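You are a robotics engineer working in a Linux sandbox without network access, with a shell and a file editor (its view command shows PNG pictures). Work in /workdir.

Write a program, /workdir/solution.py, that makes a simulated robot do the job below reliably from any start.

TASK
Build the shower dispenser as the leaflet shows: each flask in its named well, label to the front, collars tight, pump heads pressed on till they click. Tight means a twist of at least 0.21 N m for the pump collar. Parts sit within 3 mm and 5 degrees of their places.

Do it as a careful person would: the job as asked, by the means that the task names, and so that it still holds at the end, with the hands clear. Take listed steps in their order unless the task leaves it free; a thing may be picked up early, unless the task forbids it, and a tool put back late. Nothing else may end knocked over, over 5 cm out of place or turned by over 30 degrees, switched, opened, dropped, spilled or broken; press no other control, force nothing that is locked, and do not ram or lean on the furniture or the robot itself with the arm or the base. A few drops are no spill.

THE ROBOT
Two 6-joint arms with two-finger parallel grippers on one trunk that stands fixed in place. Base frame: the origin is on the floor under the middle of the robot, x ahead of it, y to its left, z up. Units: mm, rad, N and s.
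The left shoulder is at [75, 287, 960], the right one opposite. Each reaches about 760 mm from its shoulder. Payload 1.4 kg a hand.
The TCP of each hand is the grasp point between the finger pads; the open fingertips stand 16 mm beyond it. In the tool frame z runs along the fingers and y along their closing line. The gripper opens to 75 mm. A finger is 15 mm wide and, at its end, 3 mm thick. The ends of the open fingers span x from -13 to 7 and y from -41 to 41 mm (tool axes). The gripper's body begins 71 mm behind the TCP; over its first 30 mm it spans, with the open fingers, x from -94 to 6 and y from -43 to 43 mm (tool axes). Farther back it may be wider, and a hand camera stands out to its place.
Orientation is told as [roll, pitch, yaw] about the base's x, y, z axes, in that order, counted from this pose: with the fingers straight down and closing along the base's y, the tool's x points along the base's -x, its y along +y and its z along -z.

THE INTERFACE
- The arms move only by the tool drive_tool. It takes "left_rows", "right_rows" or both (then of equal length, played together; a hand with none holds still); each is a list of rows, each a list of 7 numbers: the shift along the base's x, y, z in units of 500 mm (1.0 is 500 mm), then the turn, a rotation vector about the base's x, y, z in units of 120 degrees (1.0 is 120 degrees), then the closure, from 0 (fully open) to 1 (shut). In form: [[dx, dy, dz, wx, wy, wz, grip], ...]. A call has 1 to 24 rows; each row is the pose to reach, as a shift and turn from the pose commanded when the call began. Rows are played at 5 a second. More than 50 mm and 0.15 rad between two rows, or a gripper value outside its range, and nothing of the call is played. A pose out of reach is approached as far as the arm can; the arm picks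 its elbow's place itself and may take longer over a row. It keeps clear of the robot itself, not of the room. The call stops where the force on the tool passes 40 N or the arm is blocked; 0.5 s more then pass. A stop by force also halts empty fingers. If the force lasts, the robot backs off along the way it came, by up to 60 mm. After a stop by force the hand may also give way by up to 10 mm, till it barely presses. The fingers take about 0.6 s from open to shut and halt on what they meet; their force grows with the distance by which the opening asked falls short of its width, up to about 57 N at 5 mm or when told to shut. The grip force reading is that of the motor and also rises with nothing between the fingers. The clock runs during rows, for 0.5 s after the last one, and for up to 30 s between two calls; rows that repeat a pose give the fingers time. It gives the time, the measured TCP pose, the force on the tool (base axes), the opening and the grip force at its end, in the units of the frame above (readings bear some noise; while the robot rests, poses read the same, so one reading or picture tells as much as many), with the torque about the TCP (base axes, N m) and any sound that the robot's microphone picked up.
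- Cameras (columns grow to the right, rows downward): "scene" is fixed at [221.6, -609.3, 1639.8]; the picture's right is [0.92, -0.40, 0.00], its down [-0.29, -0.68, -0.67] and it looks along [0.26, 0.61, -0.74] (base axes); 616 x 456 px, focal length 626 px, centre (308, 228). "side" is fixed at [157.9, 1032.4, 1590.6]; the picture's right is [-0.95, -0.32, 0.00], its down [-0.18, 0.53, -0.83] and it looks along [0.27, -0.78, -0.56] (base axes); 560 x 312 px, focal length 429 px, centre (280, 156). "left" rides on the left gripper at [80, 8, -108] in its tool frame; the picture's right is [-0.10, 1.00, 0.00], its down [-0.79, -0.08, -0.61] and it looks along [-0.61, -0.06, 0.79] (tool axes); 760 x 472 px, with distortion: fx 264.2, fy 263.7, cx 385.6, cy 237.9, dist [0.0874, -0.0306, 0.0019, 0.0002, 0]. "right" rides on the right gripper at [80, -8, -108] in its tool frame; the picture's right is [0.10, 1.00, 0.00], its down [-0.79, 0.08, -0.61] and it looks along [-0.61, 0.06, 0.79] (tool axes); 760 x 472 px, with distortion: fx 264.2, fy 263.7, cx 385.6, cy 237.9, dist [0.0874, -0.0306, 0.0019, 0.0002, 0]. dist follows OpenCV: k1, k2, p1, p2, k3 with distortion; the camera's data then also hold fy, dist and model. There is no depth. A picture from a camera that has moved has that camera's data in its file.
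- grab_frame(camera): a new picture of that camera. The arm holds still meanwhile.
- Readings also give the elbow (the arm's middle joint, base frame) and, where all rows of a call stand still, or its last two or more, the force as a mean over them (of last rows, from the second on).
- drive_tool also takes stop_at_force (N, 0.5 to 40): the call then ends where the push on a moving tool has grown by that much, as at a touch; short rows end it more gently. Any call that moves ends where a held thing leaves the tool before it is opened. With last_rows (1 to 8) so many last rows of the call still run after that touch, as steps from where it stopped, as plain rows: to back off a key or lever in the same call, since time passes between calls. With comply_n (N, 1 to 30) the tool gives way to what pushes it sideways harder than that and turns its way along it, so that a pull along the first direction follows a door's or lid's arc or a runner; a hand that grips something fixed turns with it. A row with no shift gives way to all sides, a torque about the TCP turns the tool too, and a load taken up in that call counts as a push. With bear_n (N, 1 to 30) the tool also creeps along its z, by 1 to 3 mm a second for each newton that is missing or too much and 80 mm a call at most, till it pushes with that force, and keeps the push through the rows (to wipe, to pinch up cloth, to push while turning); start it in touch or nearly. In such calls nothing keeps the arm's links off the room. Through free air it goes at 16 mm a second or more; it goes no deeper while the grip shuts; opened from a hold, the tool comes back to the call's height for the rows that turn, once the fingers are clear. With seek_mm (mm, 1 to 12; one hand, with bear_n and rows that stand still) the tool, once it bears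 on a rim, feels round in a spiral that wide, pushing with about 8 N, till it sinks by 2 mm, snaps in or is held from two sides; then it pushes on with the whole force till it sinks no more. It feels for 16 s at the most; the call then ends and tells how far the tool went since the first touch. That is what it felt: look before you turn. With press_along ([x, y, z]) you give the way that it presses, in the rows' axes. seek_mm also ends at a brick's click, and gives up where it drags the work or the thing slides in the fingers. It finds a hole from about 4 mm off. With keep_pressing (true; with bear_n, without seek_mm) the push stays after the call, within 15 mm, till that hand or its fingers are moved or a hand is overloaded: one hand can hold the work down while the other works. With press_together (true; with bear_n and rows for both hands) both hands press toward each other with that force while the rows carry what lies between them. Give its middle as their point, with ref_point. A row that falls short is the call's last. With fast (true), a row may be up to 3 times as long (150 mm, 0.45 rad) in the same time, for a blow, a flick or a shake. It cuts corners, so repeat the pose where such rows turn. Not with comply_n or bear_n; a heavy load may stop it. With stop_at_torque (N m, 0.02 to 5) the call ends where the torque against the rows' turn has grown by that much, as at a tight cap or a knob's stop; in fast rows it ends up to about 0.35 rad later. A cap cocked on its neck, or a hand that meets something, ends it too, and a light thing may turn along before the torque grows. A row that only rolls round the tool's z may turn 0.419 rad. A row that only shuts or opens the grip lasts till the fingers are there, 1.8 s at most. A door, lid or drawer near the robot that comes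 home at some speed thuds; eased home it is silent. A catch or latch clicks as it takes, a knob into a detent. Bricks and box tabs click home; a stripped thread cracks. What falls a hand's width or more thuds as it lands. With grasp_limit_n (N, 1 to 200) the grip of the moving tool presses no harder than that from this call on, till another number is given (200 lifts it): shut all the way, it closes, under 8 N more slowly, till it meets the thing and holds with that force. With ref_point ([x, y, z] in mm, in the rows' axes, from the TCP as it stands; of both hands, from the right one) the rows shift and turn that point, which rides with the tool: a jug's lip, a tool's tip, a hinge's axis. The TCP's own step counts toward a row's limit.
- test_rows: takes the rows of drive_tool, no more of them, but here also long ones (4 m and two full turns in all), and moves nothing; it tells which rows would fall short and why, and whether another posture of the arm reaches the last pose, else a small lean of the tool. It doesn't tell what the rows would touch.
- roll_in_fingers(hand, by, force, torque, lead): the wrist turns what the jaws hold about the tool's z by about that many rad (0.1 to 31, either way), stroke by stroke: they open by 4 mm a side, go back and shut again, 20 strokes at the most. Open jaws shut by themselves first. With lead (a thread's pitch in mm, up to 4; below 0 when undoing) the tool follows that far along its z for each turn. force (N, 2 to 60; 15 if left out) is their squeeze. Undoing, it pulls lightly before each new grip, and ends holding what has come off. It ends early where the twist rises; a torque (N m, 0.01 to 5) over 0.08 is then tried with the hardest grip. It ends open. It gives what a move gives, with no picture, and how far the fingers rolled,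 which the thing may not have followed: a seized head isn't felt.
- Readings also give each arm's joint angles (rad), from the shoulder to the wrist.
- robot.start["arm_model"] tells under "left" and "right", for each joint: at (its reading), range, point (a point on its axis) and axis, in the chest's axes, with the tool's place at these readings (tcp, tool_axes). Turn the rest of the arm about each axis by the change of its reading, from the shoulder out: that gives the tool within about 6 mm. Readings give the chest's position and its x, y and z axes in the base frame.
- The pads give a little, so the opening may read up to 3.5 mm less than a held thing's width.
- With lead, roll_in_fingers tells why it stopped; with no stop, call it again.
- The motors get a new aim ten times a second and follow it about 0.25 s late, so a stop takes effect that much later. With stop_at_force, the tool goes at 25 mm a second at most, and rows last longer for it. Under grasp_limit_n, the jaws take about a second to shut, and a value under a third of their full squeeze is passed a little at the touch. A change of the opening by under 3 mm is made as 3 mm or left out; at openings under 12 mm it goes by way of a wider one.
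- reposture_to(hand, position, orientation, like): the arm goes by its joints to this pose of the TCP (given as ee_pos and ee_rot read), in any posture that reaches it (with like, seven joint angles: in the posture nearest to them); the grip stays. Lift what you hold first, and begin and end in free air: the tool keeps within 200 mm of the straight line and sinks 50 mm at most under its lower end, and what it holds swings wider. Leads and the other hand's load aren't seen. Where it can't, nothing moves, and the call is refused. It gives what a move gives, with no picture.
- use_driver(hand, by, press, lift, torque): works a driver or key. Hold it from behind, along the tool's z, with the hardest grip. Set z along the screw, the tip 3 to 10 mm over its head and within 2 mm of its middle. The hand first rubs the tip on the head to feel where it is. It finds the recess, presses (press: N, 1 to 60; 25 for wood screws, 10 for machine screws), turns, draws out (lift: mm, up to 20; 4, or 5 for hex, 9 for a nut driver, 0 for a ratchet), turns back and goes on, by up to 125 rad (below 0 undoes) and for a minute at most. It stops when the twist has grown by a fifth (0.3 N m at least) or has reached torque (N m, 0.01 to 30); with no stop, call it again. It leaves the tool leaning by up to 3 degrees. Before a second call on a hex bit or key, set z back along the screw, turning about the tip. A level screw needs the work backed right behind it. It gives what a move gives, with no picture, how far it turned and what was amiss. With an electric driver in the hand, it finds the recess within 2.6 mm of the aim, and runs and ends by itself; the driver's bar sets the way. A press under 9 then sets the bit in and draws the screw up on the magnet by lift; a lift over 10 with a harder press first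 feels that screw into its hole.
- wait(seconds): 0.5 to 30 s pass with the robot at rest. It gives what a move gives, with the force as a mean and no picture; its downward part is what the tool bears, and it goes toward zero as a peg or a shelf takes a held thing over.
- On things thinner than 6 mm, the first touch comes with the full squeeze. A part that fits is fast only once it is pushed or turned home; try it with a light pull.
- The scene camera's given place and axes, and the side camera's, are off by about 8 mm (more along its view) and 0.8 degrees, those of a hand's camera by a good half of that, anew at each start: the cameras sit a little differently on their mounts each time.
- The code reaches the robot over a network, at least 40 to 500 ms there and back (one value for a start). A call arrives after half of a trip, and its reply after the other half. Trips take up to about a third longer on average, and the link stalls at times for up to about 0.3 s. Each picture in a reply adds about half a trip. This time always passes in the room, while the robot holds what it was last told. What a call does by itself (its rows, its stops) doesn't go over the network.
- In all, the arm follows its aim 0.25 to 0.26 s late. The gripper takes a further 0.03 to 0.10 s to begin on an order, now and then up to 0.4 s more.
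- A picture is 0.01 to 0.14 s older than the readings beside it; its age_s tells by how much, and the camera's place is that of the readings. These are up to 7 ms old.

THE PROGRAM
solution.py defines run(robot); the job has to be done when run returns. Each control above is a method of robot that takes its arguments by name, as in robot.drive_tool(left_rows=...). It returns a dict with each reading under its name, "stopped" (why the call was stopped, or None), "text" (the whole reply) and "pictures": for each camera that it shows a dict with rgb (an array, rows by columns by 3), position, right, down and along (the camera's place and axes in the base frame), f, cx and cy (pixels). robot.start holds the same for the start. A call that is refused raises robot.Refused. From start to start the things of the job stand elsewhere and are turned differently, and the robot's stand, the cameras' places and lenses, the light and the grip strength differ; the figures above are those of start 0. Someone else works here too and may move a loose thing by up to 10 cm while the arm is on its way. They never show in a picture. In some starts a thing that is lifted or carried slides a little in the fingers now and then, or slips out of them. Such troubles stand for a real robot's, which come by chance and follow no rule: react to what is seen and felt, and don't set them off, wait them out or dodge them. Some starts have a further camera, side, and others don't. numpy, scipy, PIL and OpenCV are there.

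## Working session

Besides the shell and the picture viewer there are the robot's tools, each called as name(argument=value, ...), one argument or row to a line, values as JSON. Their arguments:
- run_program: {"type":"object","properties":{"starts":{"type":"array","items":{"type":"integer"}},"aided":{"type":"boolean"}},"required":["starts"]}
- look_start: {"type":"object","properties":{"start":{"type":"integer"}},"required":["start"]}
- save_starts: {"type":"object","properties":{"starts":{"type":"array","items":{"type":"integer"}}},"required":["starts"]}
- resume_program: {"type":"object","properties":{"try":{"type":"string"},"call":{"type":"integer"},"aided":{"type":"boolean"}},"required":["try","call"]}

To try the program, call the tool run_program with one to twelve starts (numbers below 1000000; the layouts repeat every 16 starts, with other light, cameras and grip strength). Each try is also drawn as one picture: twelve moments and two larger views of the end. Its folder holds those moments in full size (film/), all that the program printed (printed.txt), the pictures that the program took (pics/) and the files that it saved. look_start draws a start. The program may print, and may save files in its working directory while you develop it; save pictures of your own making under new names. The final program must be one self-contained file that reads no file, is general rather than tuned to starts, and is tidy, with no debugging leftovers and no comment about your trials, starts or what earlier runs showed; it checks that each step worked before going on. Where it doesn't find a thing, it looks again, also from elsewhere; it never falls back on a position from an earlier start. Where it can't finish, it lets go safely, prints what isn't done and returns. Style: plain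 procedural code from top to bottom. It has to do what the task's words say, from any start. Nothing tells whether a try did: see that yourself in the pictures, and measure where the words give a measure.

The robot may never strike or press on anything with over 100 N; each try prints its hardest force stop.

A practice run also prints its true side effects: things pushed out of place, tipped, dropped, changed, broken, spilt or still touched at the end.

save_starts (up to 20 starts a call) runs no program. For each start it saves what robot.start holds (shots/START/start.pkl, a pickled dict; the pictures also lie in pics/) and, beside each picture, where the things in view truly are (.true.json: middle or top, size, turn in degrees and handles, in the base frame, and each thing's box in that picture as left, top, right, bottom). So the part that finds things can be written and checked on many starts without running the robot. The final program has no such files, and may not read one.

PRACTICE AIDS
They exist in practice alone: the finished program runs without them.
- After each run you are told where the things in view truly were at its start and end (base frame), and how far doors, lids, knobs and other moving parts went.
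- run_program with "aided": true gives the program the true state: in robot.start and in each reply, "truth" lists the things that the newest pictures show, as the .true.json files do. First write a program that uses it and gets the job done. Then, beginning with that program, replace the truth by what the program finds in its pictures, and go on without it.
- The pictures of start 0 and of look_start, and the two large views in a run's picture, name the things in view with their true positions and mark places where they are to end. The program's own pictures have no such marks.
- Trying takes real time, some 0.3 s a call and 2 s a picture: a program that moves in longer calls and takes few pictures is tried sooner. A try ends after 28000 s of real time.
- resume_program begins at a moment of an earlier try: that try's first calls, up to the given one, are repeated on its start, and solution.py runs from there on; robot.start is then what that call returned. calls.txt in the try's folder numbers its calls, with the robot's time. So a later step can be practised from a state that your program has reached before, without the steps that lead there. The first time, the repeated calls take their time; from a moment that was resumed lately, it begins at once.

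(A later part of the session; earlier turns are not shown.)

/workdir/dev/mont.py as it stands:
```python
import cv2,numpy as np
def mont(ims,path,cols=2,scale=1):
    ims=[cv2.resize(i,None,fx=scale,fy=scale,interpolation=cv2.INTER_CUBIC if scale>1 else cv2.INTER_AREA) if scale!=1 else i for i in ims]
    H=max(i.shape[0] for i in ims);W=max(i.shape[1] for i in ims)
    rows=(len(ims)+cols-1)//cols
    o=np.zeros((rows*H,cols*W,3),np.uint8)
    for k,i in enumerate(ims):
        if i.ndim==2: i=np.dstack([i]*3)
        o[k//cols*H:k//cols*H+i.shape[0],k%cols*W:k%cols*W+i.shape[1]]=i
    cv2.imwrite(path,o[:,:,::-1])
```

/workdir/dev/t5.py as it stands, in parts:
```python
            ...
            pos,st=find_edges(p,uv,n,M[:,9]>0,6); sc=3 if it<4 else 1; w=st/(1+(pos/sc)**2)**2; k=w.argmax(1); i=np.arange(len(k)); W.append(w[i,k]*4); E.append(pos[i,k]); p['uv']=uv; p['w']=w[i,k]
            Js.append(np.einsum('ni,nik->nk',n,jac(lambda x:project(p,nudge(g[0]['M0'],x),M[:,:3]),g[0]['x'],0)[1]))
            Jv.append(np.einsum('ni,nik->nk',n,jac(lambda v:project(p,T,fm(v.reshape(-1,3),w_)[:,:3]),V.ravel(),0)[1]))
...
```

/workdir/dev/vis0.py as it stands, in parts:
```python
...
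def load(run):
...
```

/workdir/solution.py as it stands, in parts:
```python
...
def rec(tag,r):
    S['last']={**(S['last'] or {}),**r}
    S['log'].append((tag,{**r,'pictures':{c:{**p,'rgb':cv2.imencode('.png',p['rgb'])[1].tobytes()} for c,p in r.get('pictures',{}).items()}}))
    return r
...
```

View /workdir/v/a.png

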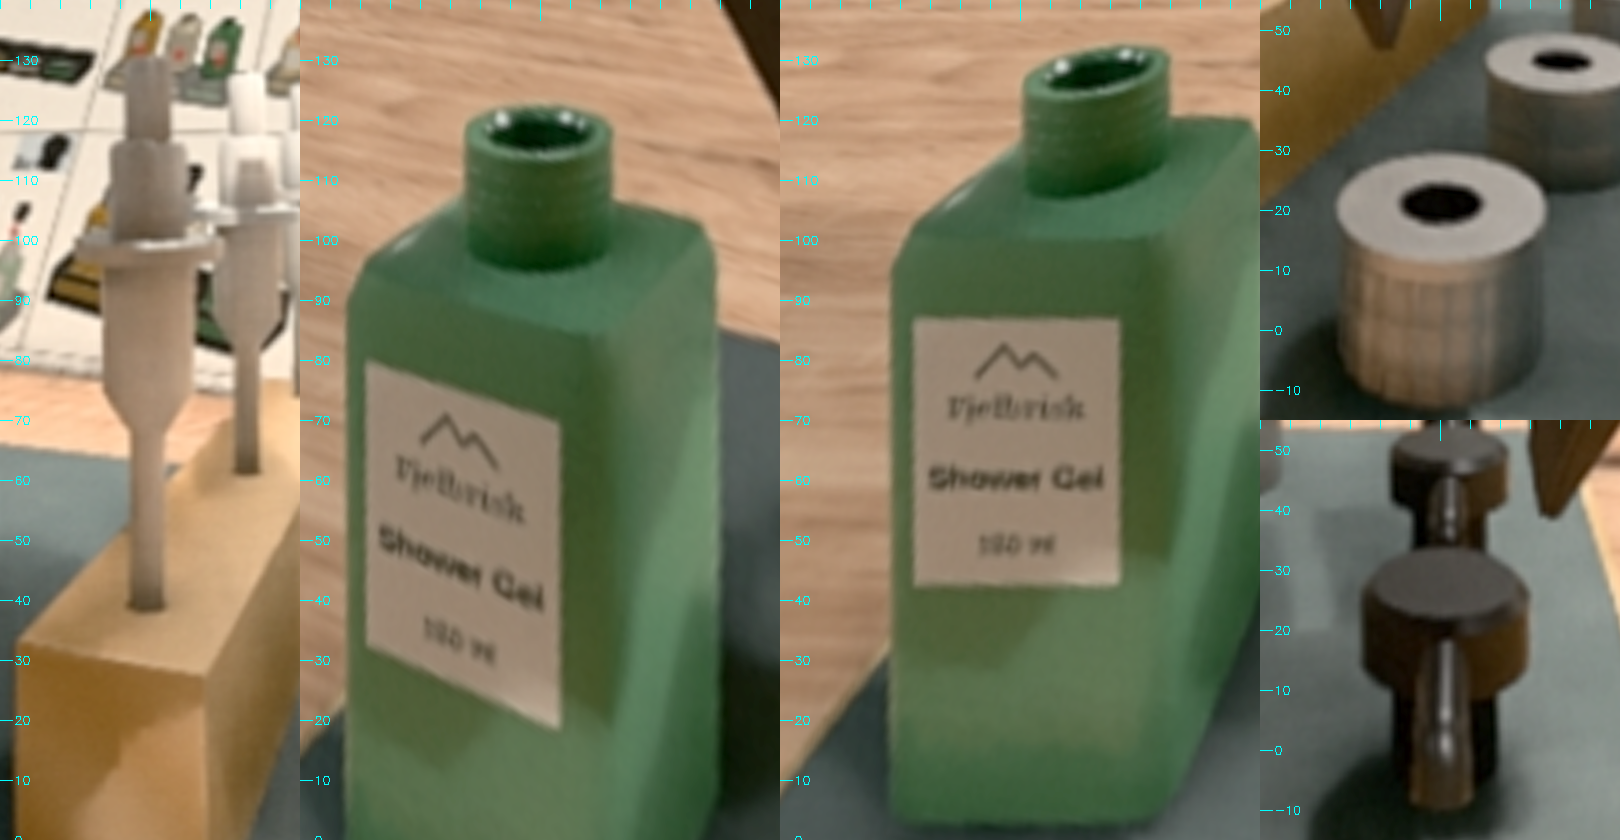

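```bash
mkdir -p /workdir/dev/src; cd /workdir/dev
cat > src/10_shapes.py <<'EOF'
"""Builds the shower dispenser in the leaflet's order: flasks, pump stems, collars, pump heads.

The parts and the kit board are found by fitting their outlines to the edges in the pictures.
Each picture of the board also corrects a model of the arms' and cameras' errors, so that poses
can be given in the board's frame: origin in the middle of its top, x to the back, y to the left.
The wells lie beyond the reach of an upright hand, so the hands work leaning forward.
Lengths are in mm, angles in degrees unless noted, and poses are 4 x 4 matrices.
"""
import itertools

import cv2
import numpy as np
from scipy import ndimage
from scipy.spatial import ConvexHull
from scipy.spatial.transform import Rotation

inv = np.linalg.inv
norm = np.linalg.norm
UP = np.array([0.0, 0.0, 1.0])
HANDS = {"left": 1, "right": -1}
OTHER = {"left": "right", "right": "left"}

# What the program knows at the moment: the robot, its last readings, the calibration, the parts.
S = {}


# ---------------------------------------------------------------- poses

def unit(v):
    return v / np.maximum(norm(v, axis=-1, keepdims=True), 1e-9)


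def wrap(angle):
    return (angle + 180) % 360 - 180


def turn(vector):
    """Rotation matrix of a rotation vector."""
    return cv2.Rodrigues(np.radians(np.array(vector, float)))[0]


def turn_vector(R):
    return np.degrees(Rotation.from_matrix(R).as_rotvec())


def frame(R, position):
    T = np.eye(4)
    T[:3, :3], T[:3, 3] = R, position
    return T


def at(x, y, z=0.0, yaw=0.0):
    return frame(turn([0, 0, yaw]), [x, y, z])


def from_six(x):
    """Pose from a shift and a rotation vector."""
    return frame(turn(x[3:]), x[:3])


def to_six(T):
    return np.r_[T[:3, 3], turn_vector(T[:3, :3])]


def about(point, vector):
    """The motion that turns by a rotation vector about a point."""
    R = turn(vector)
    return frame(R, point - R @ point)


def apply(T, points):
    return np.asarray(points, float) @ T[:3, :3].T + T[:3, 3]


def raised(T, height):
    return at(0, 0, height) @ T


def yaw_of(T):
    return np.degrees(np.arctan2(-T[0, 1], T[1, 1]))


def tilt_of(T):
    return np.degrees(np.arccos(np.clip(T[2, 2], -1, 1)))


def apart(A, B):
    """Distance and angle between two poses."""
    return norm(A[:3, 3] - B[:3, 3]), norm(turn_vector(A[:3, :3] @ B[:3, :3].T))


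def between(A, B, step=35.0, angle=7.0):
    """Evenly spaced poses on the straight way from A to B, without A."""
    shift, rotation = B[:3, 3] - A[:3, 3], turn_vector(B[:3, :3] @ A[:3, :3].T)
    count = int(max(norm(shift) / step, norm(rotation) / angle)) + 1
    return [frame(turn(rotation * k / count) @ A[:3, :3], A[:3, 3] + shift * k / count)
            for k in range(1, count + 1)]


def hand_pose(position, heading, lean):
    """Tool pose with level jaws whose fingers lean from straight down toward the heading."""
    return frame(turn([0, 0, heading]) @ turn([0, 180 - lean, 0]), position)


# ---------------------------------------------------------------- shapes
# A shape is a list of convex pieces and a list of lines drawn on them. A part's origin is the
# middle of its foot, and its front (label, spout) faces its -x.

def piece(points):
    """A convex solid: its planes, its edges and the two faces at each edge."""
    points = np.array(points, float)
    hull = ConvexHull(points)
    pairs = [(i, j, np.delete(hull.simplices[i], k))
             for i, row in enumerate(hull.neighbors) for k, j in enumerate(row) if i < j]
    return {"planes": np.unique(hull.equations.round(4), axis=0),
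            "edges": np.array([points[ends] for _, _, ends in pairs]),
            "faces": np.array([hull.equations[[i, j]] for i, j, _ in pairs]),
            "points": points}


def block(centre, half):
    return piece(np.array(centre) + np.array(list(itertools.product((-1, 1), repeat=3))) * half)


def ring(radius, z, square=0.0):
    """A level circle; with square, a square with rounded corners."""
    angles = np.radians(np.arange(7.5, 360, 15))
    way = np.stack([np.cos(angles), np.sin(angles), 0 * angles], 1)
    return way * radius * 1.004 + np.sign(way) * square + z * UP


def lathe(*sections):
    return piece(np.vstack([ring(*section) for section in sections]))


def rectangle(centre, u, v):
    return np.array(centre) + np.array([[-1, -1], [1, -1], [1, 1], [-1, 1]]) @ np.array([u, v], float)


def drawn(corners, facing, inside):
    """A closed line on a face; inside is 1 where that is the brighter side, -1 darker, 0 unknown."""
    return {"edges": np.stack([corners, np.roll(corners, -1, 0)], 1), "middle": corners.mean(0),
            "facing": np.array(facing, float), "inside": inside}


BOARD_HEIGHT = 752.0
BOARD_HALF = np.array([110.0, 360.0])
TABLE_Z = -12.0
WELL_X, WELL_FLOOR, HOLDER_TOP = -40.0, 4.0, 40.0
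WELL_Y = {"shampoo": 80.0, "conditioner": 0.0, "shower gel": -80.0}
RACK_HOLES = [(-76.0, -190.0, 2.0), (-8.0, -190.0, 2.0), (60.0, -190.0, 2.0)]
FLASK_TOP, STEM_FLANGE, STEM_TOP = 118.0, 96.0, 128.0
FRONT = (-1, 0, 0)

SHAPES = {
    "kit": {
        "pieces": [block((-42, 0, 20), (38, 122, 20)), block((-7.5, -190, 20), (83.6, 15, 20))],
        "lines": [drawn(rectangle((0, 0, 0), (106.7, 0, 0), (0, 356.7, 0)), UP, -1)] + [
            line for y in WELL_Y.values() for line in (
                drawn(rectangle((-80.65, y, 22.1), (0, 33.3, 0), (0, 0, 8.4)), FRONT, 1),
                drawn(rectangle((-73.35, y, 40.6), (4.8, 0, 0), (0, 25.2, 0)), UP, 1),
                drawn(rectangle((WELL_X, y, HOLDER_TOP), (25.5, 0, 0), (0, 25.5, 0)), UP, -1))],
        "inside": 0, "spacing": 6.0},
    "flask": {
        "pieces": [lathe((3, 0, 19.5), (5, 2.5, 19.5), (5, 94, 19.5), (4.5, 99, 17), (12, 101.5)),
                   lathe((12.2, 100), (12.2, FLASK_TOP))],
        "lines": [drawn(ring(8.7, FLASK_TOP), UP, -1)],
        "inside": 0, "spacing": 3.5, "width": 49.0},
    "stem": {
        "pieces": [lathe((2.75, 0), (2.75, 67)), lathe((2.75, 66), (7.5, 74), (7.5, STEM_FLANGE)),
                   lathe((12, STEM_FLANGE), (12, 98)), lathe((6.3, 98), (6.3, 114)),
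                   lathe((3.8, 114), (3.8, STEM_TOP))],
        "lines": [], "inside": 0, "spacing": 2.5, "width": 12.6},
    "collar": {
        "pieces": [lathe((16.5, 0), (16.5, 22))],
        "lines": [drawn(ring(6.7, 22), UP, -1), drawn(ring(16.4, 22), UP, 0)],
        "inside": 0, "spacing": 2.0, "width": 33.0},
    "head": {
        "pieces": [lathe((8.7, 0), (8.7, 16)), lathe((14, 16), (14, 26.5), (12, 29)),
                   piece(apply(frame(turn([0, -90, 0]), [0, 0, 22.5]), np.vstack([ring(4, 10), ring(3.6, 35)]))),
                   piece(np.vstack([ring(3.4, 15), ring(3.6, 23)]) - [33.5, 0, 0])],
        "lines": [], "inside": -1, "spacing": 2.0, "width": 28.0},
}

# One finger in the tool frame, y counted from its pad: sections as (z, far x, thickness), and the
# lines of its outline in the hand's own camera as (from, to, side on which the background lies).
FINGER_NEAR_X = 7.4
FINGER_SECTIONS = np.array([(16, -2, 2.4), (-13, -28, 7.3), (-49, -66, 22), (-71, -94, 22)])
FINGER_OUTLINE = [((7.4, 2.8, 11.8), (7.35, 6.75, -10.0), 1), ((7.47, 8.7, -17.2), (7.73, 18.15, -40.4), 1),
                  ((-8.0, 0.02, 8.7), (-16.4, 0.13, -0.15), -1), ((-19.8, 0.32, -3.9), (-47.4, 2.2, -34.5), -1)]
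FINGER_PIECES = {side: [piece([(x, side * y, z) for z, far, thick in FINGER_SECTIONS[k:k + 2]
                               for x in (far - 1, FINGER_NEAR_X + 1) for y in (-0.3, thick + 1)])
                        for k in range(3)] for side in (1, -1)}
PALM_PIECES = [block((-44, 0, -81), (51, 46, 21)), block((-44, 0, -175), (36, 36, 75))]
CAMERA_PIECE = block((0, 0, -16), (14, 14, 14))
GROUND_PIECES = [block((0, 0, -20), (*BOARD_HALF, 20)), block((200, 0, TABLE_Z - 50), (480, 900, 50))]
EOF
cat > src/20_arm.py <<'EOF'


# ---------------------------------------------------------------- the arms and their errors

UPPER_ARM, FOREARM, WRIST_LINK = 264.0, 252.2, 74.0
WRIST_IN_TOOL = np.array([-44.0, 0.0, -166.3])
LINK_MASSES = np.array([1.5, 1.0, 0.45, 0.4, 0.75])
FLASK_MASS = 0.1


def posture(hand, tool):
    """Joint points and axes for a tool pose in the base frame, and the room left to the arm's limits."""
    foot = S["feet"][hand]
    wrist, fingers = apply(tool, WRIST_IN_TOOL), tool[:3, 2]
    out = unit((wrist - foot) * [1, 1, 0])
    across = np.array([-out[1], out[0], 0.0])
    pitch = np.arctan2(fingers @ out, -fingers[2])
    shoulder = foot + 20 * out
    knuckle = wrist - WRIST_LINK * (out * np.sin(pitch) - UP * np.cos(pitch))
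    span = norm(knuckle - shoulder)
    bend = np.arccos(np.clip((span ** 2 - UPPER_ARM ** 2 - FOREARM ** 2) / (2 * UPPER_ARM * FOREARM), -1, 1))
    lift = (np.arctan2((knuckle - shoulder) @ out, knuckle[2] - shoulder[2])
            - np.arctan2(FOREARM * np.sin(bend), UPPER_ARM + FOREARM * np.cos(bend)))
    elbow = shoulder + UPPER_ARM * (out * np.sin(lift) + UP * np.cos(lift))
    swing_axis = out * np.cos(pitch) + UP * np.sin(pitch)
    wrist_pitch = np.pi - pitch - lift - bend - 0.24
    roll = np.arctan2(swing_axis @ tool[:3, 1], -swing_axis @ tool[:3, 0])
    angles = min(1.535 - abs(wrist_pitch), 2.059 - abs(roll), 1.3 - abs(np.arcsin(fingers @ across)), 2.7 - bend)
    points = np.array([foot, shoulder, elbow, knuckle, wrist, wrist + 35 * fingers])
    axes = np.array([UP, across, across, across, swing_axis, fingers])
    return points, axes, min(UPPER_ARM + FOREARM - span, 200 * angles)


def read_pose(hand):
    """The tool's pose as the motors tell it, in the base frame."""
    R = Rotation.from_euler("xyz", S["reading"][hand + "_ee_rot"]).as_matrix()
    return frame(R @ np.diag([-1.0, 1.0, -1.0]), S["reading"][hand + "_ee_pos"])


def given_pose(picture):
    axes = np.array([picture["right"], picture["down"], picture["along"]]).T
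    return frame(Rotation.from_matrix(axes).as_matrix(), picture["position"])


REST_SPREAD = np.array([0.8, 0.8, 0.8, 0.2, 0.2, 0.2])


def start_calibration():
    """Sets up the unknowns: the board's pose, the cameras' mounts, the joints' offsets and sag."""
    start = S["robot"].start
    S["feet"] = {hand: np.array([*start["arm_model"][hand]["point"][0][:2], start["chest position"][2]])
                 for hand in HANDS}
    unknowns = {"board": ([0, 0, BOARD_HEIGHT, 0], [20, 20, 2, 2])}
    S["mounts"] = {}
    for camera, picture in start["pictures"].items():
        if camera in HANDS:
            S["mounts"][camera] = inv(read_pose(camera)) @ given_pose(picture)
            unknowns["mount", camera] = ([0] * 6, [4.5] * 3 + [0.4] * 3)
            unknowns["offset", camera] = ([0] * 6, [1.2, 1.2, 2, 2, 2, 2])
            unknowns["sag", camera] = ([0, 0.07, 0.3, 0.8, 0.8, 0], [0, 0.04, 0.12, 0.3, 0.4, 0])
            unknowns["rest", camera] = ([0] * 6, REST_SPREAD)
        else:
            S["mounts"][camera] = given_pose(picture)
            unknowns["mount", camera] = ([0] * 6, [8, 8, 14] + [0.8] * 3)
    ends = np.cumsum([len(mean) for mean, _ in unknowns.values()])
    S["slots"] = {key: slice(end - len(unknowns[key][0]), end) for key, end in zip(unknowns, ends)}
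    S["errors"] = np.concatenate([mean for mean, _ in unknowns.values()]).astype(float)
    S["doubt"] = np.diag(np.concatenate([spread for _, spread in unknowns.values()]) ** 2)
    S["looked from"] = {hand: read_pose(hand) for hand in HANDS}


def board_pose(errors):
    return at(*errors[S["slots"]["board"]])


def true_pose(hand, tool, errors):
    """Where the tool is on the board when the motors read this pose."""
    points, axes, _ = posture(hand, tool)
    held = S["held"][hand]
    masses = np.r_[LINK_MASSES, FLASK_MASS if held and held["kind"] == "flask" else 0]
    centres = np.vstack([(points[1:-1] + points[2:]) / 2, points[-1] + 35 * axes[-1], tool[:3, 3]])
    offset, sag = errors[S["slots"]["offset", hand]], errors[S["slots"]["sag", hand]]
    T = tool @ from_six(errors[S["slots"]["rest", hand]])
    for j in range(5, -1, -1):
        lever = masses[max(j - 1, 0):] @ (centres[max(j - 1, 0):] - points[j])
        torque = 9.81e-3 * (lever[0] * axes[j, 1] - lever[1] * axes[j, 0])
        T = about(points[j], axes[j] * (offset[j] + sag[j] * torque)) @ T
    return inv(board_pose(errors)) @ T


def tool_pose(hand):
    return true_pose(hand, read_pose(hand), S["errors"])


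def pose_to_read(hand, T, rounds=3):
    """The reading at which the tool is at pose T on the board."""
    tool = board_pose(S["errors"]) @ T
    for _ in range(rounds):
        tool = tool @ inv(true_pose(hand, tool, S["errors"])) @ T
    return tool


def mount_pose(camera, errors):
    return S["mounts"][camera] @ from_six(errors[S["slots"]["mount", camera]])


def camera_pose(camera, errors):
    carrier = true_pose(camera, read_pose(camera), errors) if camera in HANDS else inv(board_pose(errors))
    return carrier @ mount_pose(camera, errors)


def opening(hand):
    return S["reading"][hand + "_width"]


def pose_of(part):
    """A part's pose on the board; that of a held part is kept in the tool's frame."""
    for hand in HANDS:
        if S["held"][hand] is part:
            return tool_pose(hand) @ part["pose"]
    return part["pose"]


def set_pose(part, T):
    for hand in HANDS:
        if S["held"][hand] is part:
            T = inv(tool_pose(hand)) @ T
    part["pose"] = T


def placed(pieces, T):
    """The planes of convex pieces that stand at pose T."""
    back = inv(T)
    return [one["planes"] @ back for one in pieces]


def hand_solids(hand):
    T = tool_pose(hand)
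    solids = placed(PALM_PIECES, T) + placed([CAMERA_PIECE], T @ mount_pose(hand, S["errors"]))
    for side, pieces in FINGER_PIECES.items():
        solids += placed(pieces, T @ at(0, side * opening(hand) / 2))
    return solids
EOF
cat > src/30_see.py <<'EOF'


# ---------------------------------------------------------------- fitting shapes to pictures
# A view is a picture with its camera's pose and the hands' solids at that moment. A mark is a
# point on an edge of a shape: rows of (point, next point along the edge, next point across it
# toward the brighter side, 1 if that side is known).

def project(view, points):
    X = (points - view["pose"][:3, 3]) @ view["pose"][:3, :3]
    depth = np.maximum(X[..., 2], 1.0)
    x, y = X[..., 0] / depth, X[..., 1] / depth
    k1, k2, p1, p2, k3 = view.get("dist", np.zeros(5))
    r = np.minimum(x * x + y * y, 3.0)
    gain = 1 + r * (k1 + r * (k2 + r * k3))
    u = view["f"] * (x * gain + 2 * p1 * x * y + p2 * (r + 2 * x * x)) + view["cx"] - 0.5
    v = view.get("fy", view["f"]) * (y * gain + p1 * (r + 2 * y * y) + 2 * p2 * x * y) + view["cy"] - 0.5
    return np.stack([u, v], -1)


def sample(view, pixels):
    """Colours at a two-dimensional array of pixel places."""
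    pixels = pixels.astype(np.float32)
    return cv2.remap(view["image"], pixels[..., 0], pixels[..., 1], cv2.INTER_LINEAR,
                     borderMode=cv2.BORDER_REPLICATE)


def crossed(points, eye, solids, behind=False):
    """Which lines of sight meet a solid in front of their point (with behind: or beyond it)."""
    hit = np.zeros(len(points), bool)
    for planes in solids:
        here, there = points @ planes[:, :3].T + planes[:, 3], planes[:, :3] @ eye + planes[:, 3]
        if not behind and ((here > 0).all(0) & (there > 0)).any():
            continue
        slope = np.where(abs(there - here) < 1e-9, 1e-9, there - here)
        enter = np.where(slope < 0, -here / slope, -9.0 if behind else 0.0).max(1, initial=-9.0 if behind else 0.0)
        hit |= enter < np.where(slope > 0, -here / slope, 1.0).min(1, initial=1.0)
    return hit


def in_sight(view, points, ignore=()):
    """Which points lie in the picture and are hidden by no hand, no part and nothing of the kit."""
    eye, pixels = view["pose"][:3, 3], project(view, points)
    inside = ((pixels > 3) & (pixels < np.array(view["image"].shape[1::-1]) - 4)).all(1)
    inside &= (points - eye) @ view["pose"][:3, 2] > 25
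    solids = view["hands"] + placed(SHAPES["kit"]["pieces"], np.eye(4))
    for part in S["parts"]:
        if not any(part is other for other in ignore):
            solids += placed(SHAPES[part["kind"]]["pieces"], pose_of(part))
    inside[inside] = ~crossed(points[inside] + 1.5 * unit(eye - points[inside]), eye, solids)
    return inside


def marks_along(edges, middle, eye, spacing, inside):
    way = edges[:, 1] - edges[:, 0]
    ray = unit(edges.mean(1) - eye)
    lengths = norm(way - ray * (way * ray).sum(1, keepdims=True), axis=1)
    ends = np.cumsum(lengths)
    steps = np.arange(spacing / 2, lengths.sum(), spacing)
    k = np.searchsorted(ends, steps)
    points = edges[k, 1] - way[k] * ((ends[k] - steps) / lengths[k])[:, None]
    across = 0.5 * unit(middle - points) * (inside or -1)
    return np.column_stack([points, points + 0.5 * unit(way[k]), points + across, np.full(len(k), abs(inside))])


def moved_marks(T, marks):
    return np.column_stack([apply(T, marks[:, :9].reshape(-1, 3)).reshape(-1, 9), marks[:, 9]])


def shape_marks(kind, T, view):
    """Marks, in the shape's own frame, on the outline and the lines that it shows at pose T."""
    shape, eye = SHAPES[kind], apply(inv(T), view["pose"][:3, 3])
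    found = []
    for one in shape["pieces"]:
        lit = one["faces"] @ np.r_[eye, 1] > 0
        middle = one["points"].mean(0)
        marks = marks_along(one["edges"][lit[:, 0] != lit[:, 1]], middle, eye, shape["spacing"], shape["inside"])
        outward = unit(np.cross(marks[:, 3:6] - marks[:, :3], marks[:, :3] - eye))
        outward *= np.sign(((marks[:, :3] - middle) * outward).sum(1, keepdims=True))
        others = [other["planes"] for other in shape["pieces"] if other is not one]
        found.append(marks[~crossed(marks[:, :3] + 0.7 * outward, eye, others, behind=True)])
    for line in shape["lines"]:
        if unit(eye - line["middle"]) @ line["facing"] > 0.2:
            found.append(marks_along(line["edges"], line["middle"], eye, shape["spacing"], line["inside"]))
    return np.vstack(found)


def seen_marks(kind, T, view, ignore=()):
    marks = shape_marks(kind, T, view)
    return marks[in_sight(view, apply(T, marks[:, :3]), ignore)]


def marks_in_picture(view, T, marks):
    """Pixel places of marks and the edges' normals there."""
    pixels = project(view, apply(T, marks[:, :9].reshape(-1, 3, 3)))
    normals = unit(pixels[:, 1] - pixels[:, 0])[:, ::-1] * [-1, 1]
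    flip = ((pixels[:, 2] - pixels[:, 0]) * normals).sum(1) < 0
    return pixels[:, 0], np.where(flip[:, None], -normals, normals)


def edge_maps(view, spread):
    """How much edge lies within spread pixels, for 16 signed and 8 unsigned directions."""
    if spread not in view["maps"]:
        image = cv2.GaussianBlur(view["image"], (0, 0), 0.8)
        gx, gy = cv2.Sobel(image, -1, 1, 0) / 8, cv2.Sobel(image, -1, 0, 1) / 8
        channel = (gx * gx + gy * gy).argmax(2)[..., None]
        gx, gy = (np.take_along_axis(g, channel, 2)[..., 0] for g in (gx, gy))
        size = np.hypot(gx, gy) + 1e-6
        strength = size ** 2 / (size ** 2 + (2 + 0.03 * image.max(2)) ** 2)
        maps = []
        for angle in np.arange(16, dtype=np.float32) * np.pi / 8:
            one = strength * cv2.pow(np.maximum(gx * np.cos(angle) + gy * np.sin(angle), 0) / size, 12)
            maps.append(cv2.dilate(one, np.ones((spread + 1, spread + 1)))[::spread // 2, ::spread // 2])
        maps += [np.maximum(maps[k], maps[k + 8]) for k in range(8)]
        maps = [cv2.GaussianBlur(one, (0, 0), 1.0) - 0.6 * cv2.blur(one, (13, 13)) for one in maps]
        view["maps"][spread] = np.pad(np.array(maps, np.float16), ((0, 0), (1, 1), (1, 1)))
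    return view["maps"][spread]


def edge_score(view, pixels, normals, signed, spread):
    """Sum of the edge under each set of marks; pixels has one row of places for each set."""
    maps = edge_maps(view, spread)
    way = np.round(np.arctan2(normals[:, 1], normals[:, 0]) * 8 / np.pi).astype(int) % 16
    cells = (pixels / (spread // 2) + 1.5).astype(int)
    return maps[np.where(signed > 0, way, 16 + way % 8), np.clip(cells[..., 1], 0, maps.shape[1] - 1),
                np.clip(cells[..., 0], 0, maps.shape[2] - 1)].sum(-1, dtype=np.float32)


def edges_across(view, pixels, normals, signed):
    """Places and strengths of the picture's edges on a short line across each mark."""
    steps = np.arange(-7, 7.1, 0.5)
    line = pixels[:, None] + steps[:, None] * normals[:, None]
    along = normals[:, None, ::-1] * [-1, 1]
    colours = sum(sample(view, line + k * along) for k in (-1.5, -0.5, 0.5, 1.5)) / 4
    slope = 2 * ndimage.gaussian_filter1d(colours, 1.2, axis=1, order=1)
    size = np.sqrt((slope ** 2).mean(2)) * ((signed[:, None] == 0) | (slope @ [2, 1, 0] > 0))
    strength = size ** 2 / (size ** 2 + (1.5 + 0.015 * colours.max(2).mean(1, keepdims=True)) ** 2)
    strength *= np.sqrt(size / (ndimage.maximum_filter1d(size, 11, axis=1) + 1e-6))
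    before, here, after = size[:, 2:-4], size[:, 3:-3], size[:, 4:-2]
    places = steps[3:-3] + 0.25 * np.clip((before - after) / np.minimum(before - 2 * here + after, -1e-6), -1, 1)
    return places, strength[:, 3:-3] * ((here >= before) & (here > after))


def pixel_rates(view, T, marks):
    """How the marks move in the picture as the shape shifts and turns in its own frame."""
    pixels = [project(view, apply(T @ from_six(0.01 * x), marks[:, :3])) for x in np.eye(7, 6, -1)]
    return np.stack(pixels[1:], -1) * 100 - pixels[0][..., None] * 100


def guesses(sights, T, doubt):
    """Searches the range of doubt for deviations from pose T at which the marks lie on edges."""
    values, vectors = np.linalg.eigh(doubt)
    root = vectors * np.sqrt(np.maximum(values, 0))
    thinned = []
    for view, marks in sights:
        marks = marks[::len(marks) // 200 + 1]
        thinned.append((view, *marks_in_picture(view, T, marks), marks[:, 9], pixel_rates(view, T, marks) @ root))
    across = np.vstack([np.einsum("ni,nik->nk", normals, rates) for _, _, normals, _, rates in thinned])
    values, ways = np.linalg.eigh(across.T @ across / len(across))
    reach = np.sqrt(np.maximum(values, 1e-9))

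    def score(trials, spread):
        total = sum(edge_score(view, pixels + np.tensordot(trials, rates, (-1, -1)), normals, signed, spread)
                    for view, pixels, normals, signed, rates in thinned)
        return total / len(across) - 0.002 * (trials ** 2).sum(-1)

    best = 1.2 * S["random"].normal(size=(3000 if reach.max() > 5 else 600, 6))
    for spread in [size for size in (8, 4) if size < 1.5 * reach.max()] + [2]:
        best = best[np.argsort(-score(best, spread))[:5 * spread]]
        for shrink in (1.0, 1.4, 1.8, 2.2):
            sizes = np.minimum(0.5, 0.5 * spread / reach / shrink)
            trials = best[:, None] + (S["random"].normal(size=(len(best), 25, 6)) * sizes) @ ways.T
            trials[:, 0] = best
            best = trials[np.arange(len(best)), score(trials, spread).argmax(1)]
    return best[np.argsort(-score(best, 2))[:3]] @ root.T


def snap_to_edges(sights, T, x, doubt, slacks):
    """Refines the deviation x from pose T. Gives it, its certainty, and how well each mark fits."""
    prior = inv(doubt)
    for slack in slacks:
        pose, rates, places, strengths = T @ from_six(x), [], [], []
        for view, marks in sights:
            pixels, normals = marks_in_picture(view, pose, marks)
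            rates.append(np.einsum("ni,nik->nk", normals, pixel_rates(view, pose, marks)))
            found = edges_across(view, pixels, normals, marks[:, 9])
            places.append(found[0])
            strengths.append(found[1])
        rates, places, strengths = np.vstack(rates), np.vstack(places), np.vstack(strengths)
        step, rows = np.zeros(6), np.arange(len(rates))
        for _ in range(4):
            weights = strengths / (1 + ((places - (rates @ step)[:, None]) / slack) ** 2) ** 2
            nearest = weights.argmax(1)
            weights = weights[rows, nearest]
            certainty = (rates.T * weights) @ rates + prior
            step = np.linalg.solve(certainty, (rates.T * weights) @ places[rows, nearest] - prior @ x)
        x = to_six(from_six(x) @ from_six(step))
    return x, certainty, weights


def fit(marks_at, T, views, doubt):
    """Fits a shape that is expected at pose T to the views; marks_at(pose, view) gives its marks.

    Gives the deviation in the shape's frame, the doubt left and the share of marks that lie on edges.
    """
    def sights_at(pose):
        return [(view, marks) for view in views for marks in [marks_at(pose, view)] if len(marks) >= 12]

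    sights = sights_at(T)
    if not sights:
        return np.zeros(6), doubt, 0.0
    results = [snap_to_edges(sights, T, x, doubt, (2.0, 1.3, 0.9)) for x in [np.zeros(6), *guesses(sights, T, doubt)]]
    x = max(results, key=lambda result: result[2].sum() - 0.3 * result[0] @ inv(doubt) @ result[0])[0]
    x, certainty, weights = snap_to_edges(sights_at(T @ from_six(x)) or sights, T, x, doubt, (1.3, 0.9, 0.7))
    return x, inv(certainty), weights.sum() / (len(weights) + 10)


def fit_part(kind, T, views, spread, ignore=()):
    """The pose near T at which a part fits the views best, and how well it fits."""
    x, _, match = fit(lambda pose, view: seen_marks(kind, pose, view, ignore), T, views, np.diag(np.square(spread)))
    note("fit", kind, T, x, match, views, ignore)  #DEV
    return T @ from_six(x), match


def calibrate(view, pose_for, marks_at, least):
    """Corrects the calibration from a fixed shape in the view; pose_for(errors) is the camera's pose."""
    for widen in (0.0, 0.0, 1.0, 0.0):
        pose = view["pose"] = pose_for(S["errors"])
        rates = np.array([to_six(pose @ inv(pose_for(S["errors"] + 1e-3 * step))) * 1e3
                          for step in np.eye(len(S["errors"]))]).T
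        prior = S["doubt"] + widen * S["first doubt"]
        doubt = rates @ prior @ rates.T
        x, left, match = fit(marks_at, np.eye(4), [view], doubt)
        note("cal", view, widen, to_six(inv(pose) @ inv(from_six(x)) @ pose), match)  #DEV
        if match < least:
            continue
        gain = prior @ rates.T @ inv(doubt)
        S["errors"], S["doubt"] = S["errors"] + gain @ x, prior
        if norm(x[3:]) < 1.0:
            S["doubt"] = prior - gain @ (doubt - left) @ gain.T
            view["pose"] = pose_for(S["errors"])
            return True
    view["pose"] = pose_for(S["errors"])
    return False


def new_view(camera, picture):
    return {**picture, "camera": camera, "image": picture["rgb"].astype(np.float32), "maps": {}, "hands": []}


def find_fingers(view):
    """Finds from the open fingers' outline how a hand's camera sits on its mount."""
    hand, marks = view["camera"], []
    for (a, b, outside), side in itertools.product(FINGER_OUTLINE, (1, -1)):
        points = (np.linspace(a, b, 16) + [0, opening(hand) / 2, 0]) * [1, side, 1]
        marks.append(np.column_stack([points, points + 0.5 * unit(points[-1] - points[0]),
                                      points + [0, 0.5 * side * outside, 0], np.ones(16)]))
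    calibrate(view, lambda errors: mount_pose(hand, errors), lambda *_: np.vstack(marks), 0.5)


def locate(view):
    """Finds the camera's pose from the board, the holder and the rack."""
    camera = view["camera"]
    if camera in HANDS:
        # What the arm's model leaves unexplained fades as the arm moves away from its last picture.
        distance, angle = apart(read_pose(camera), S["looked from"][camera])
        S["looked from"][camera] = read_pose(camera)
        keep, rest = np.exp(-0.03 - distance / 200 - angle / 50), S["slots"]["rest", camera]
        S["errors"][rest] *= keep
        S["doubt"][rest] *= keep
        S["doubt"][:, rest] *= keep
        S["doubt"][rest, rest] += (1 - keep ** 2) * np.diag(REST_SPREAD ** 2)

    def kit_marks(pose, _):
        view["hands"] = hand_solids("left") + hand_solids("right")
        return seen_marks("kit", np.eye(4), view)

    view["located"] = calibrate(view, lambda errors: camera_pose(camera, errors), kit_marks, 0.45)
    view["hands"] = hand_solids("left") + hand_solids("right")
    return view


def look(camera):
    return locate(new_view(camera, S["robot"].grab_frame(camera=camera)["pictures"][camera]))


def scan(kind, views, poses, reach, step, spread, ignore=()):
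    """Slides the shape around each of the poses. Gives (score, pose) of each one's best place, best first."""
    line = np.arange(-reach, reach + 0.1, step)
    shifts = np.array([(x, y, 0) for x in line for y in line])
    results = []
    for T in poses:
        total, count = np.zeros(len(shifts)), 40
        for view in views:
            marks = seen_marks(kind, T, view, ignore)
            if len(marks):
                normals = marks_in_picture(view, T, marks)[1]
                pixels = project(view, apply(T, marks[:, :3]) + shifts[:, None])
                total += edge_score(view, pixels, normals, marks[:, 9], spread)
                count += len(marks)
        results.append((total.max() / count, at(*shifts[total.argmax()]) @ T))
    return sorted(results, key=lambda result: -result[0])


def find_board(view):
    """Searches a view for the board, anywhere on the table in front of the robot."""
    board = S["slots"]["board"]
    S["errors"][board] = [0, 0, BOARD_HEIGHT, 0]
    view["pose"], view["hands"] = camera_pose(view["camera"], S["errors"]), []
    poses = [at(550, y, 0, yaw) for y in (-170, 170) for yaw in np.arange(-30, 31, 2)]
    T = scan("kit", [view], poses, 170, 10, 8)[0][1]
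    S["errors"][board] = [*T[:2, 3], BOARD_HEIGHT, yaw_of(T)]
    return locate(view)["located"]
EOF
python3 - <<'EOF'
s=open('src/20_arm.py').read()
s=s.replace('''    S["looked from"] =''','''    S["first doubt"] = np.zeros_like(S["doubt"])
    for key, slot in S["slots"].items():
        if key[0] == "rest":
            S["first doubt"][slot, slot] = 25 * S["doubt"][slot, slot]
    S["looked from"] =''')
open('src/20_arm.py','w').write(s)
EOF
cat > src/15_dev.py <<'EOF'
import pickle, time, os, copy
np.set_printoptions(precision=2, suppress=True, linewidth=200)
DEV = {"n": 0, "calls": 0, "truth": None, "log": None, "t0": time.time(), "fits": []}
def log(*a):
    if DEV["log"] is None: DEV["log"] = open(DEV.get("path", "log.txt"), "w")
    print(f'[{DEV["calls"]}|{time.time()-DEV["t0"]:.0f}s]', *[round(float(x), 2) if isinstance(x, (float, np.floating)) else x for x in a], file=DEV["log"], flush=True)
def note(what, *a):
    if what == "cal":
        view, widen, x, match = a
        log("  cal", view["camera"], "pic", view.get("n"), widen, x, match)
    if what == "fit":
        kind, T, x, match, views, ignore = a
        T2 = T @ from_six(x)
        DEV["fits"].append([(v.get("n"), kind, marks_in_picture(v, T2, seen_marks(kind, T2, v, ignore))[0].astype(np.float32)) for v in views])
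        log("  fit#%d" % (len(DEV["fits"]) - 1), kind, [v.get("n") for v in views], "dx", x, "->", to_six(T2), match)
def true_parts(word):
    """true poses in the estimated board frame"""
    out = []
    for t in DEV["truth"] or []:
        if word in t["name"]:
            B = DEV.get("B", board_pose(S["errors"]))
            out.append((apply(inv(B), t["centre"]).round(1).tolist(), round(float(wrap(t["yaw"] + 90 - yaw_of(B))), 1), t["tilt"]))
    return out
class Spy:
    def __init__(self, robot):
        self.robot, self.start, self.Refused = robot, robot.start, robot.Refused
        os.makedirs("p", exist_ok=True); self.rec = []; self.keep("start", {}, robot.start)
    def keep(self, name, kw, r):
        if r.get("truth"): DEV["truth"] = r["truth"]
        for c, p in r.get("pictures", {}).items():
            p["n"] = DEV["n"]; DEV["n"] += 1
            cv2.imwrite("p/%03d.webp" % p["n"], p["rgb"][:, :, ::-1], [cv2.IMWRITE_WEBP_QUALITY, 101])
        self.rec.append((name, kw, {**r, "pictures": {c: {k: v for k, v in p.items() if k != "rgb"} for c, p in r.get("pictures", {}).items()}}))
    def __getattr__(self, name):
        def call(**kw):
            r = getattr(self.robot, name)(**kw); DEV["calls"] += 1; self.keep(name, kw, r)
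            if name in ("drive_tool", "wait"):
                extra = [l for l in r["text"].split("\n") if not l.startswith(("clock", "left_", "right_", "chest")) and "joints allow" not in l or "mean" in l]
                for h in HANDS:
                    if h + "_rows" in kw:
                        rows = np.array(kw[h + "_rows"]); T = true_pose(h, frame(Rotation.from_euler("xyz", r[h + "_ee_rot"]).as_matrix() @ np.diag([-1.0, 1.0, -1.0]), r[h + "_ee_pos"]), S["errors"])
                        log("   ", h[0], len(rows), rows[-1, :3] * 500, {k: v for k, v in kw.items() if "rows" not in k} or "", "at", T[:3, 3], "az %.1f ln %.1f" % (yaw_of(T), 180 - tilt_of(T)), "F", r[h + "_wrist_force"], "T", r[h + "_ft_torque"], "w", r[h + "_width"], r[h + "_grasp_force"], r["stopped"] or "", extra or "")
            return r
        return call
    def save(self):
        pickle.dump(self.rec, open("rec.pkl", "wb")); pickle.dump(DEV["fits"], open("fits.pkl", "wb"))
def checkpoint(name):
    log("CHECKPOINT", name, "call", DEV["calls"])
    if isinstance(S["robot"], Spy):
        pickle.dump(({k: v for k, v in S.items() if k != "robot"}, DEV["calls"]), open("cp_%d.pkl" % DEV["calls"], "wb")); S["robot"].save()
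def restore(robot, path):
    state, DEV["calls"] = pickle.load(open(path, "rb")); S.update(state); S["robot"] = robot
EOF
cat > build.py <<'EOF'
import glob,sys,os
def build(final=False,extra=None):
    out=''
    for f in sorted(glob.glob('/workdir/dev/src/*.py')):
        if final and 'dev' in os.path.basename(f): continue
        out+=''.join(l for l in open(f) if not(final and l.rstrip().endswith('#DEV')))
    if extra: out+='\n'+open(extra).read()
    return out
if __name__=='__main__':
    a=sys.argv[1:]
    open('/workdir/solution.py','w').write(build(a==['final'],a[0] if a and a!=['final'] else None))
EOF
cat > lib.py <<'EOF'
import build,sys
from mont import mont
open('/tmp/built.py','w').write(build.build())
exec(compile(build.build(),'/tmp/built.py','exec'))
DEV['log']=sys.stdout
class Fake: pass
def init(start):
    r=Fake(); r.start=start
    S.clear(); S.update(robot=r,reading=start,parts=[],held={'left':None,'right':None},random=np.random.default_rng(0))
    start_calibration()
def overlay(view,uv,s=1,box=None):
    im=view['rgb'] if isinstance(view,dict) else view
    x0,y0,x1,y1=box or(0,0,im.shape[1],im.shape[0])
    o=cv2.resize(im[y0:y1,x0:x1],None,fx=s,fy=s,interpolation=cv2.INTER_CUBIC)
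    for u in uv-[x0,y0]: cv2.circle(o,(int(((u[0]+.5)*s-.5)*16),int(((u[1]+.5)*s-.5)*16)),18,(255,0,255),-1,cv2.LINE_AA,4)
    return o
EOF
cat > t7.py <<'EOF'
from lib import *
import json
DEV['log']=open('/tmp/l.txt','w')
for s in range(16):
    d=pickle.load(open(f'/workdir/shots/{s}/start.pkl','rb')); init(d); t=time.time()
    V={c:new_view(c,p) for c,p in d['pictures'].items()}
    ok=find_board(V['scene']); b=[t for t in json.load(open(f'/workdir/shots/{s}/pics/000_scene.true.json'))['things'] if 'board' in t['name']][0]
    tb=np.array([*b['centre'][:2],752,b['yaw']+90]); e0=S['errors'][:4]-tb
    for h in HANDS: find_fingers(V[h])
    oks=[locate(V[c])['located'] for c in('side','left','right')]
    print(s,ok,e0,oks,S['errors'][:4]-tb,round(time.time()-t,1))
EOF
python3 t7.py; grep -c . /tmp/l.txt; tail -12 /tmp/l.txt
```

```text
0 True [12.45  7.03 -0.3  -0.37] [True, True, True] [-2.87  5.29 -1.3   0.01] 3.2
1 True [ 6.29  2.27 -0.3   0.35] [True, True, True] [ 6.51  2.68 -0.14  0.34] 3.3
2 True [ 0.39 -6.07  0.42 -0.34] [True, True, True] [8.55 4.43 0.6  0.12] 3.2
3 True [10.98 -7.74 -0.34 -0.35] [True, True, True] [ 0.36 -1.48 -0.56  0.04] 3.1
4 True [11.03 -0.05 -0.29 -0.39] [True, True, True] [ 9.34 -3.04  0.43 -0.68] 3.2
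5 True [-14.01  -0.06  -0.02  -1.23] [True, True, True] [13.16 -1.62 -0.09 -0.67] 3.4
6 True [-1.15 -1.79 -0.04 -0.48] [True, True, True] [ 8.06  0.78 -0.08  0.01] 2.9
7 True [-6.4  13.18 -0.63  0.69] [True, True, True] [-1.5   3.79 -0.77  0.45] 3.1
8 True [ 1.16  1.5  -0.25 -1.57] [True, True, True] [ 0.72 -5.99 -0.73 -1.46] 3.3
9 True [21.16  1.63  0.03 -0.62] [True, True, True] [10.01 -3.4  -0.07 -0.91] 3.3
10 True [-2.12  3.65  0.08 -0.74] [True, True, True] [ 2.51 -0.16  0.15 -0.32] 3.5
11 True [  1.86 -14.92   0.05   0.04] [True, True, True] [ 2.42  0.4  -0.55  0.6 ] 3.3
12 True [14.21 -7.79 -0.61 -0.39] [True, True, True] [ 7.55 -2.65 -0.72 -0.13] 2.7
13 True [ 2.61 -3.88 -0.28  0.36] [True, True, True] [ 0.03 -0.6  -0.68  0.47] 3.1
14 True [ 5.77  3.84 -0.24  0.1 ] [True, True, True] [ 2.34  3.42 -0.25  0.33] 3.1
15 True [10.78 10.2  -0.48  1.34] [True, True, True] [ 0.99  1.96 -0.72  0.23] 3.0
138
[0|48s]   cal left pic None 0.0 [ 5.34 11.56  4.11 -0.12  0.68  0.09] 0.7
[0|48s]   cal right pic None 0.0 [-12.42  -5.71  -2.98  -4.15   0.93  -4.18] 0.73
[0|48s]   cal right pic None 0.0 [ 0.19 -2.13 -0.15 -0.18  0.02  0.11] 0.73
[0|50s]   cal scene pic None 0.0 [  2.57  -0.89 -23.5   -0.01  -0.05   0.83] 0.72
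[0|50s]   cal left pic None 0.0 [-1.87 -3.07 -2.32 -0.05  0.01 -0.29] 0.63
[0|50s]   cal right pic None 0.0 [-2.44 -1.38  2.43 -0.09  0.34  0.52] 0.84
[0|50s]   cal side pic None 0.0 [ 18.44   4.22 -10.87  -0.08  -0.98  -0.62] 0.74
[0|51s]   cal side pic None 0.0 [ 1.79  0.47  0.09  0.03 -0.09  0.01] 0.74
[0|51s]   cal left pic None 0.0 [-1.95  1.07  1.42 -4.17  0.21  1.1 ] 0.63
[0|51s]   cal left pic None 0.0 [-0.27 -0.61 -1.1  -0.04 -0.03  0.07] 0.62
[0|51s]   cal right pic None 0.0 [ 3.76 12.31  6.49 -1.51 -1.11  3.05] 0.6
[0|51s]   cal right pic None 0.0 [-2.65  0.63  1.52  0.09  0.16  0.02] 0.64
```

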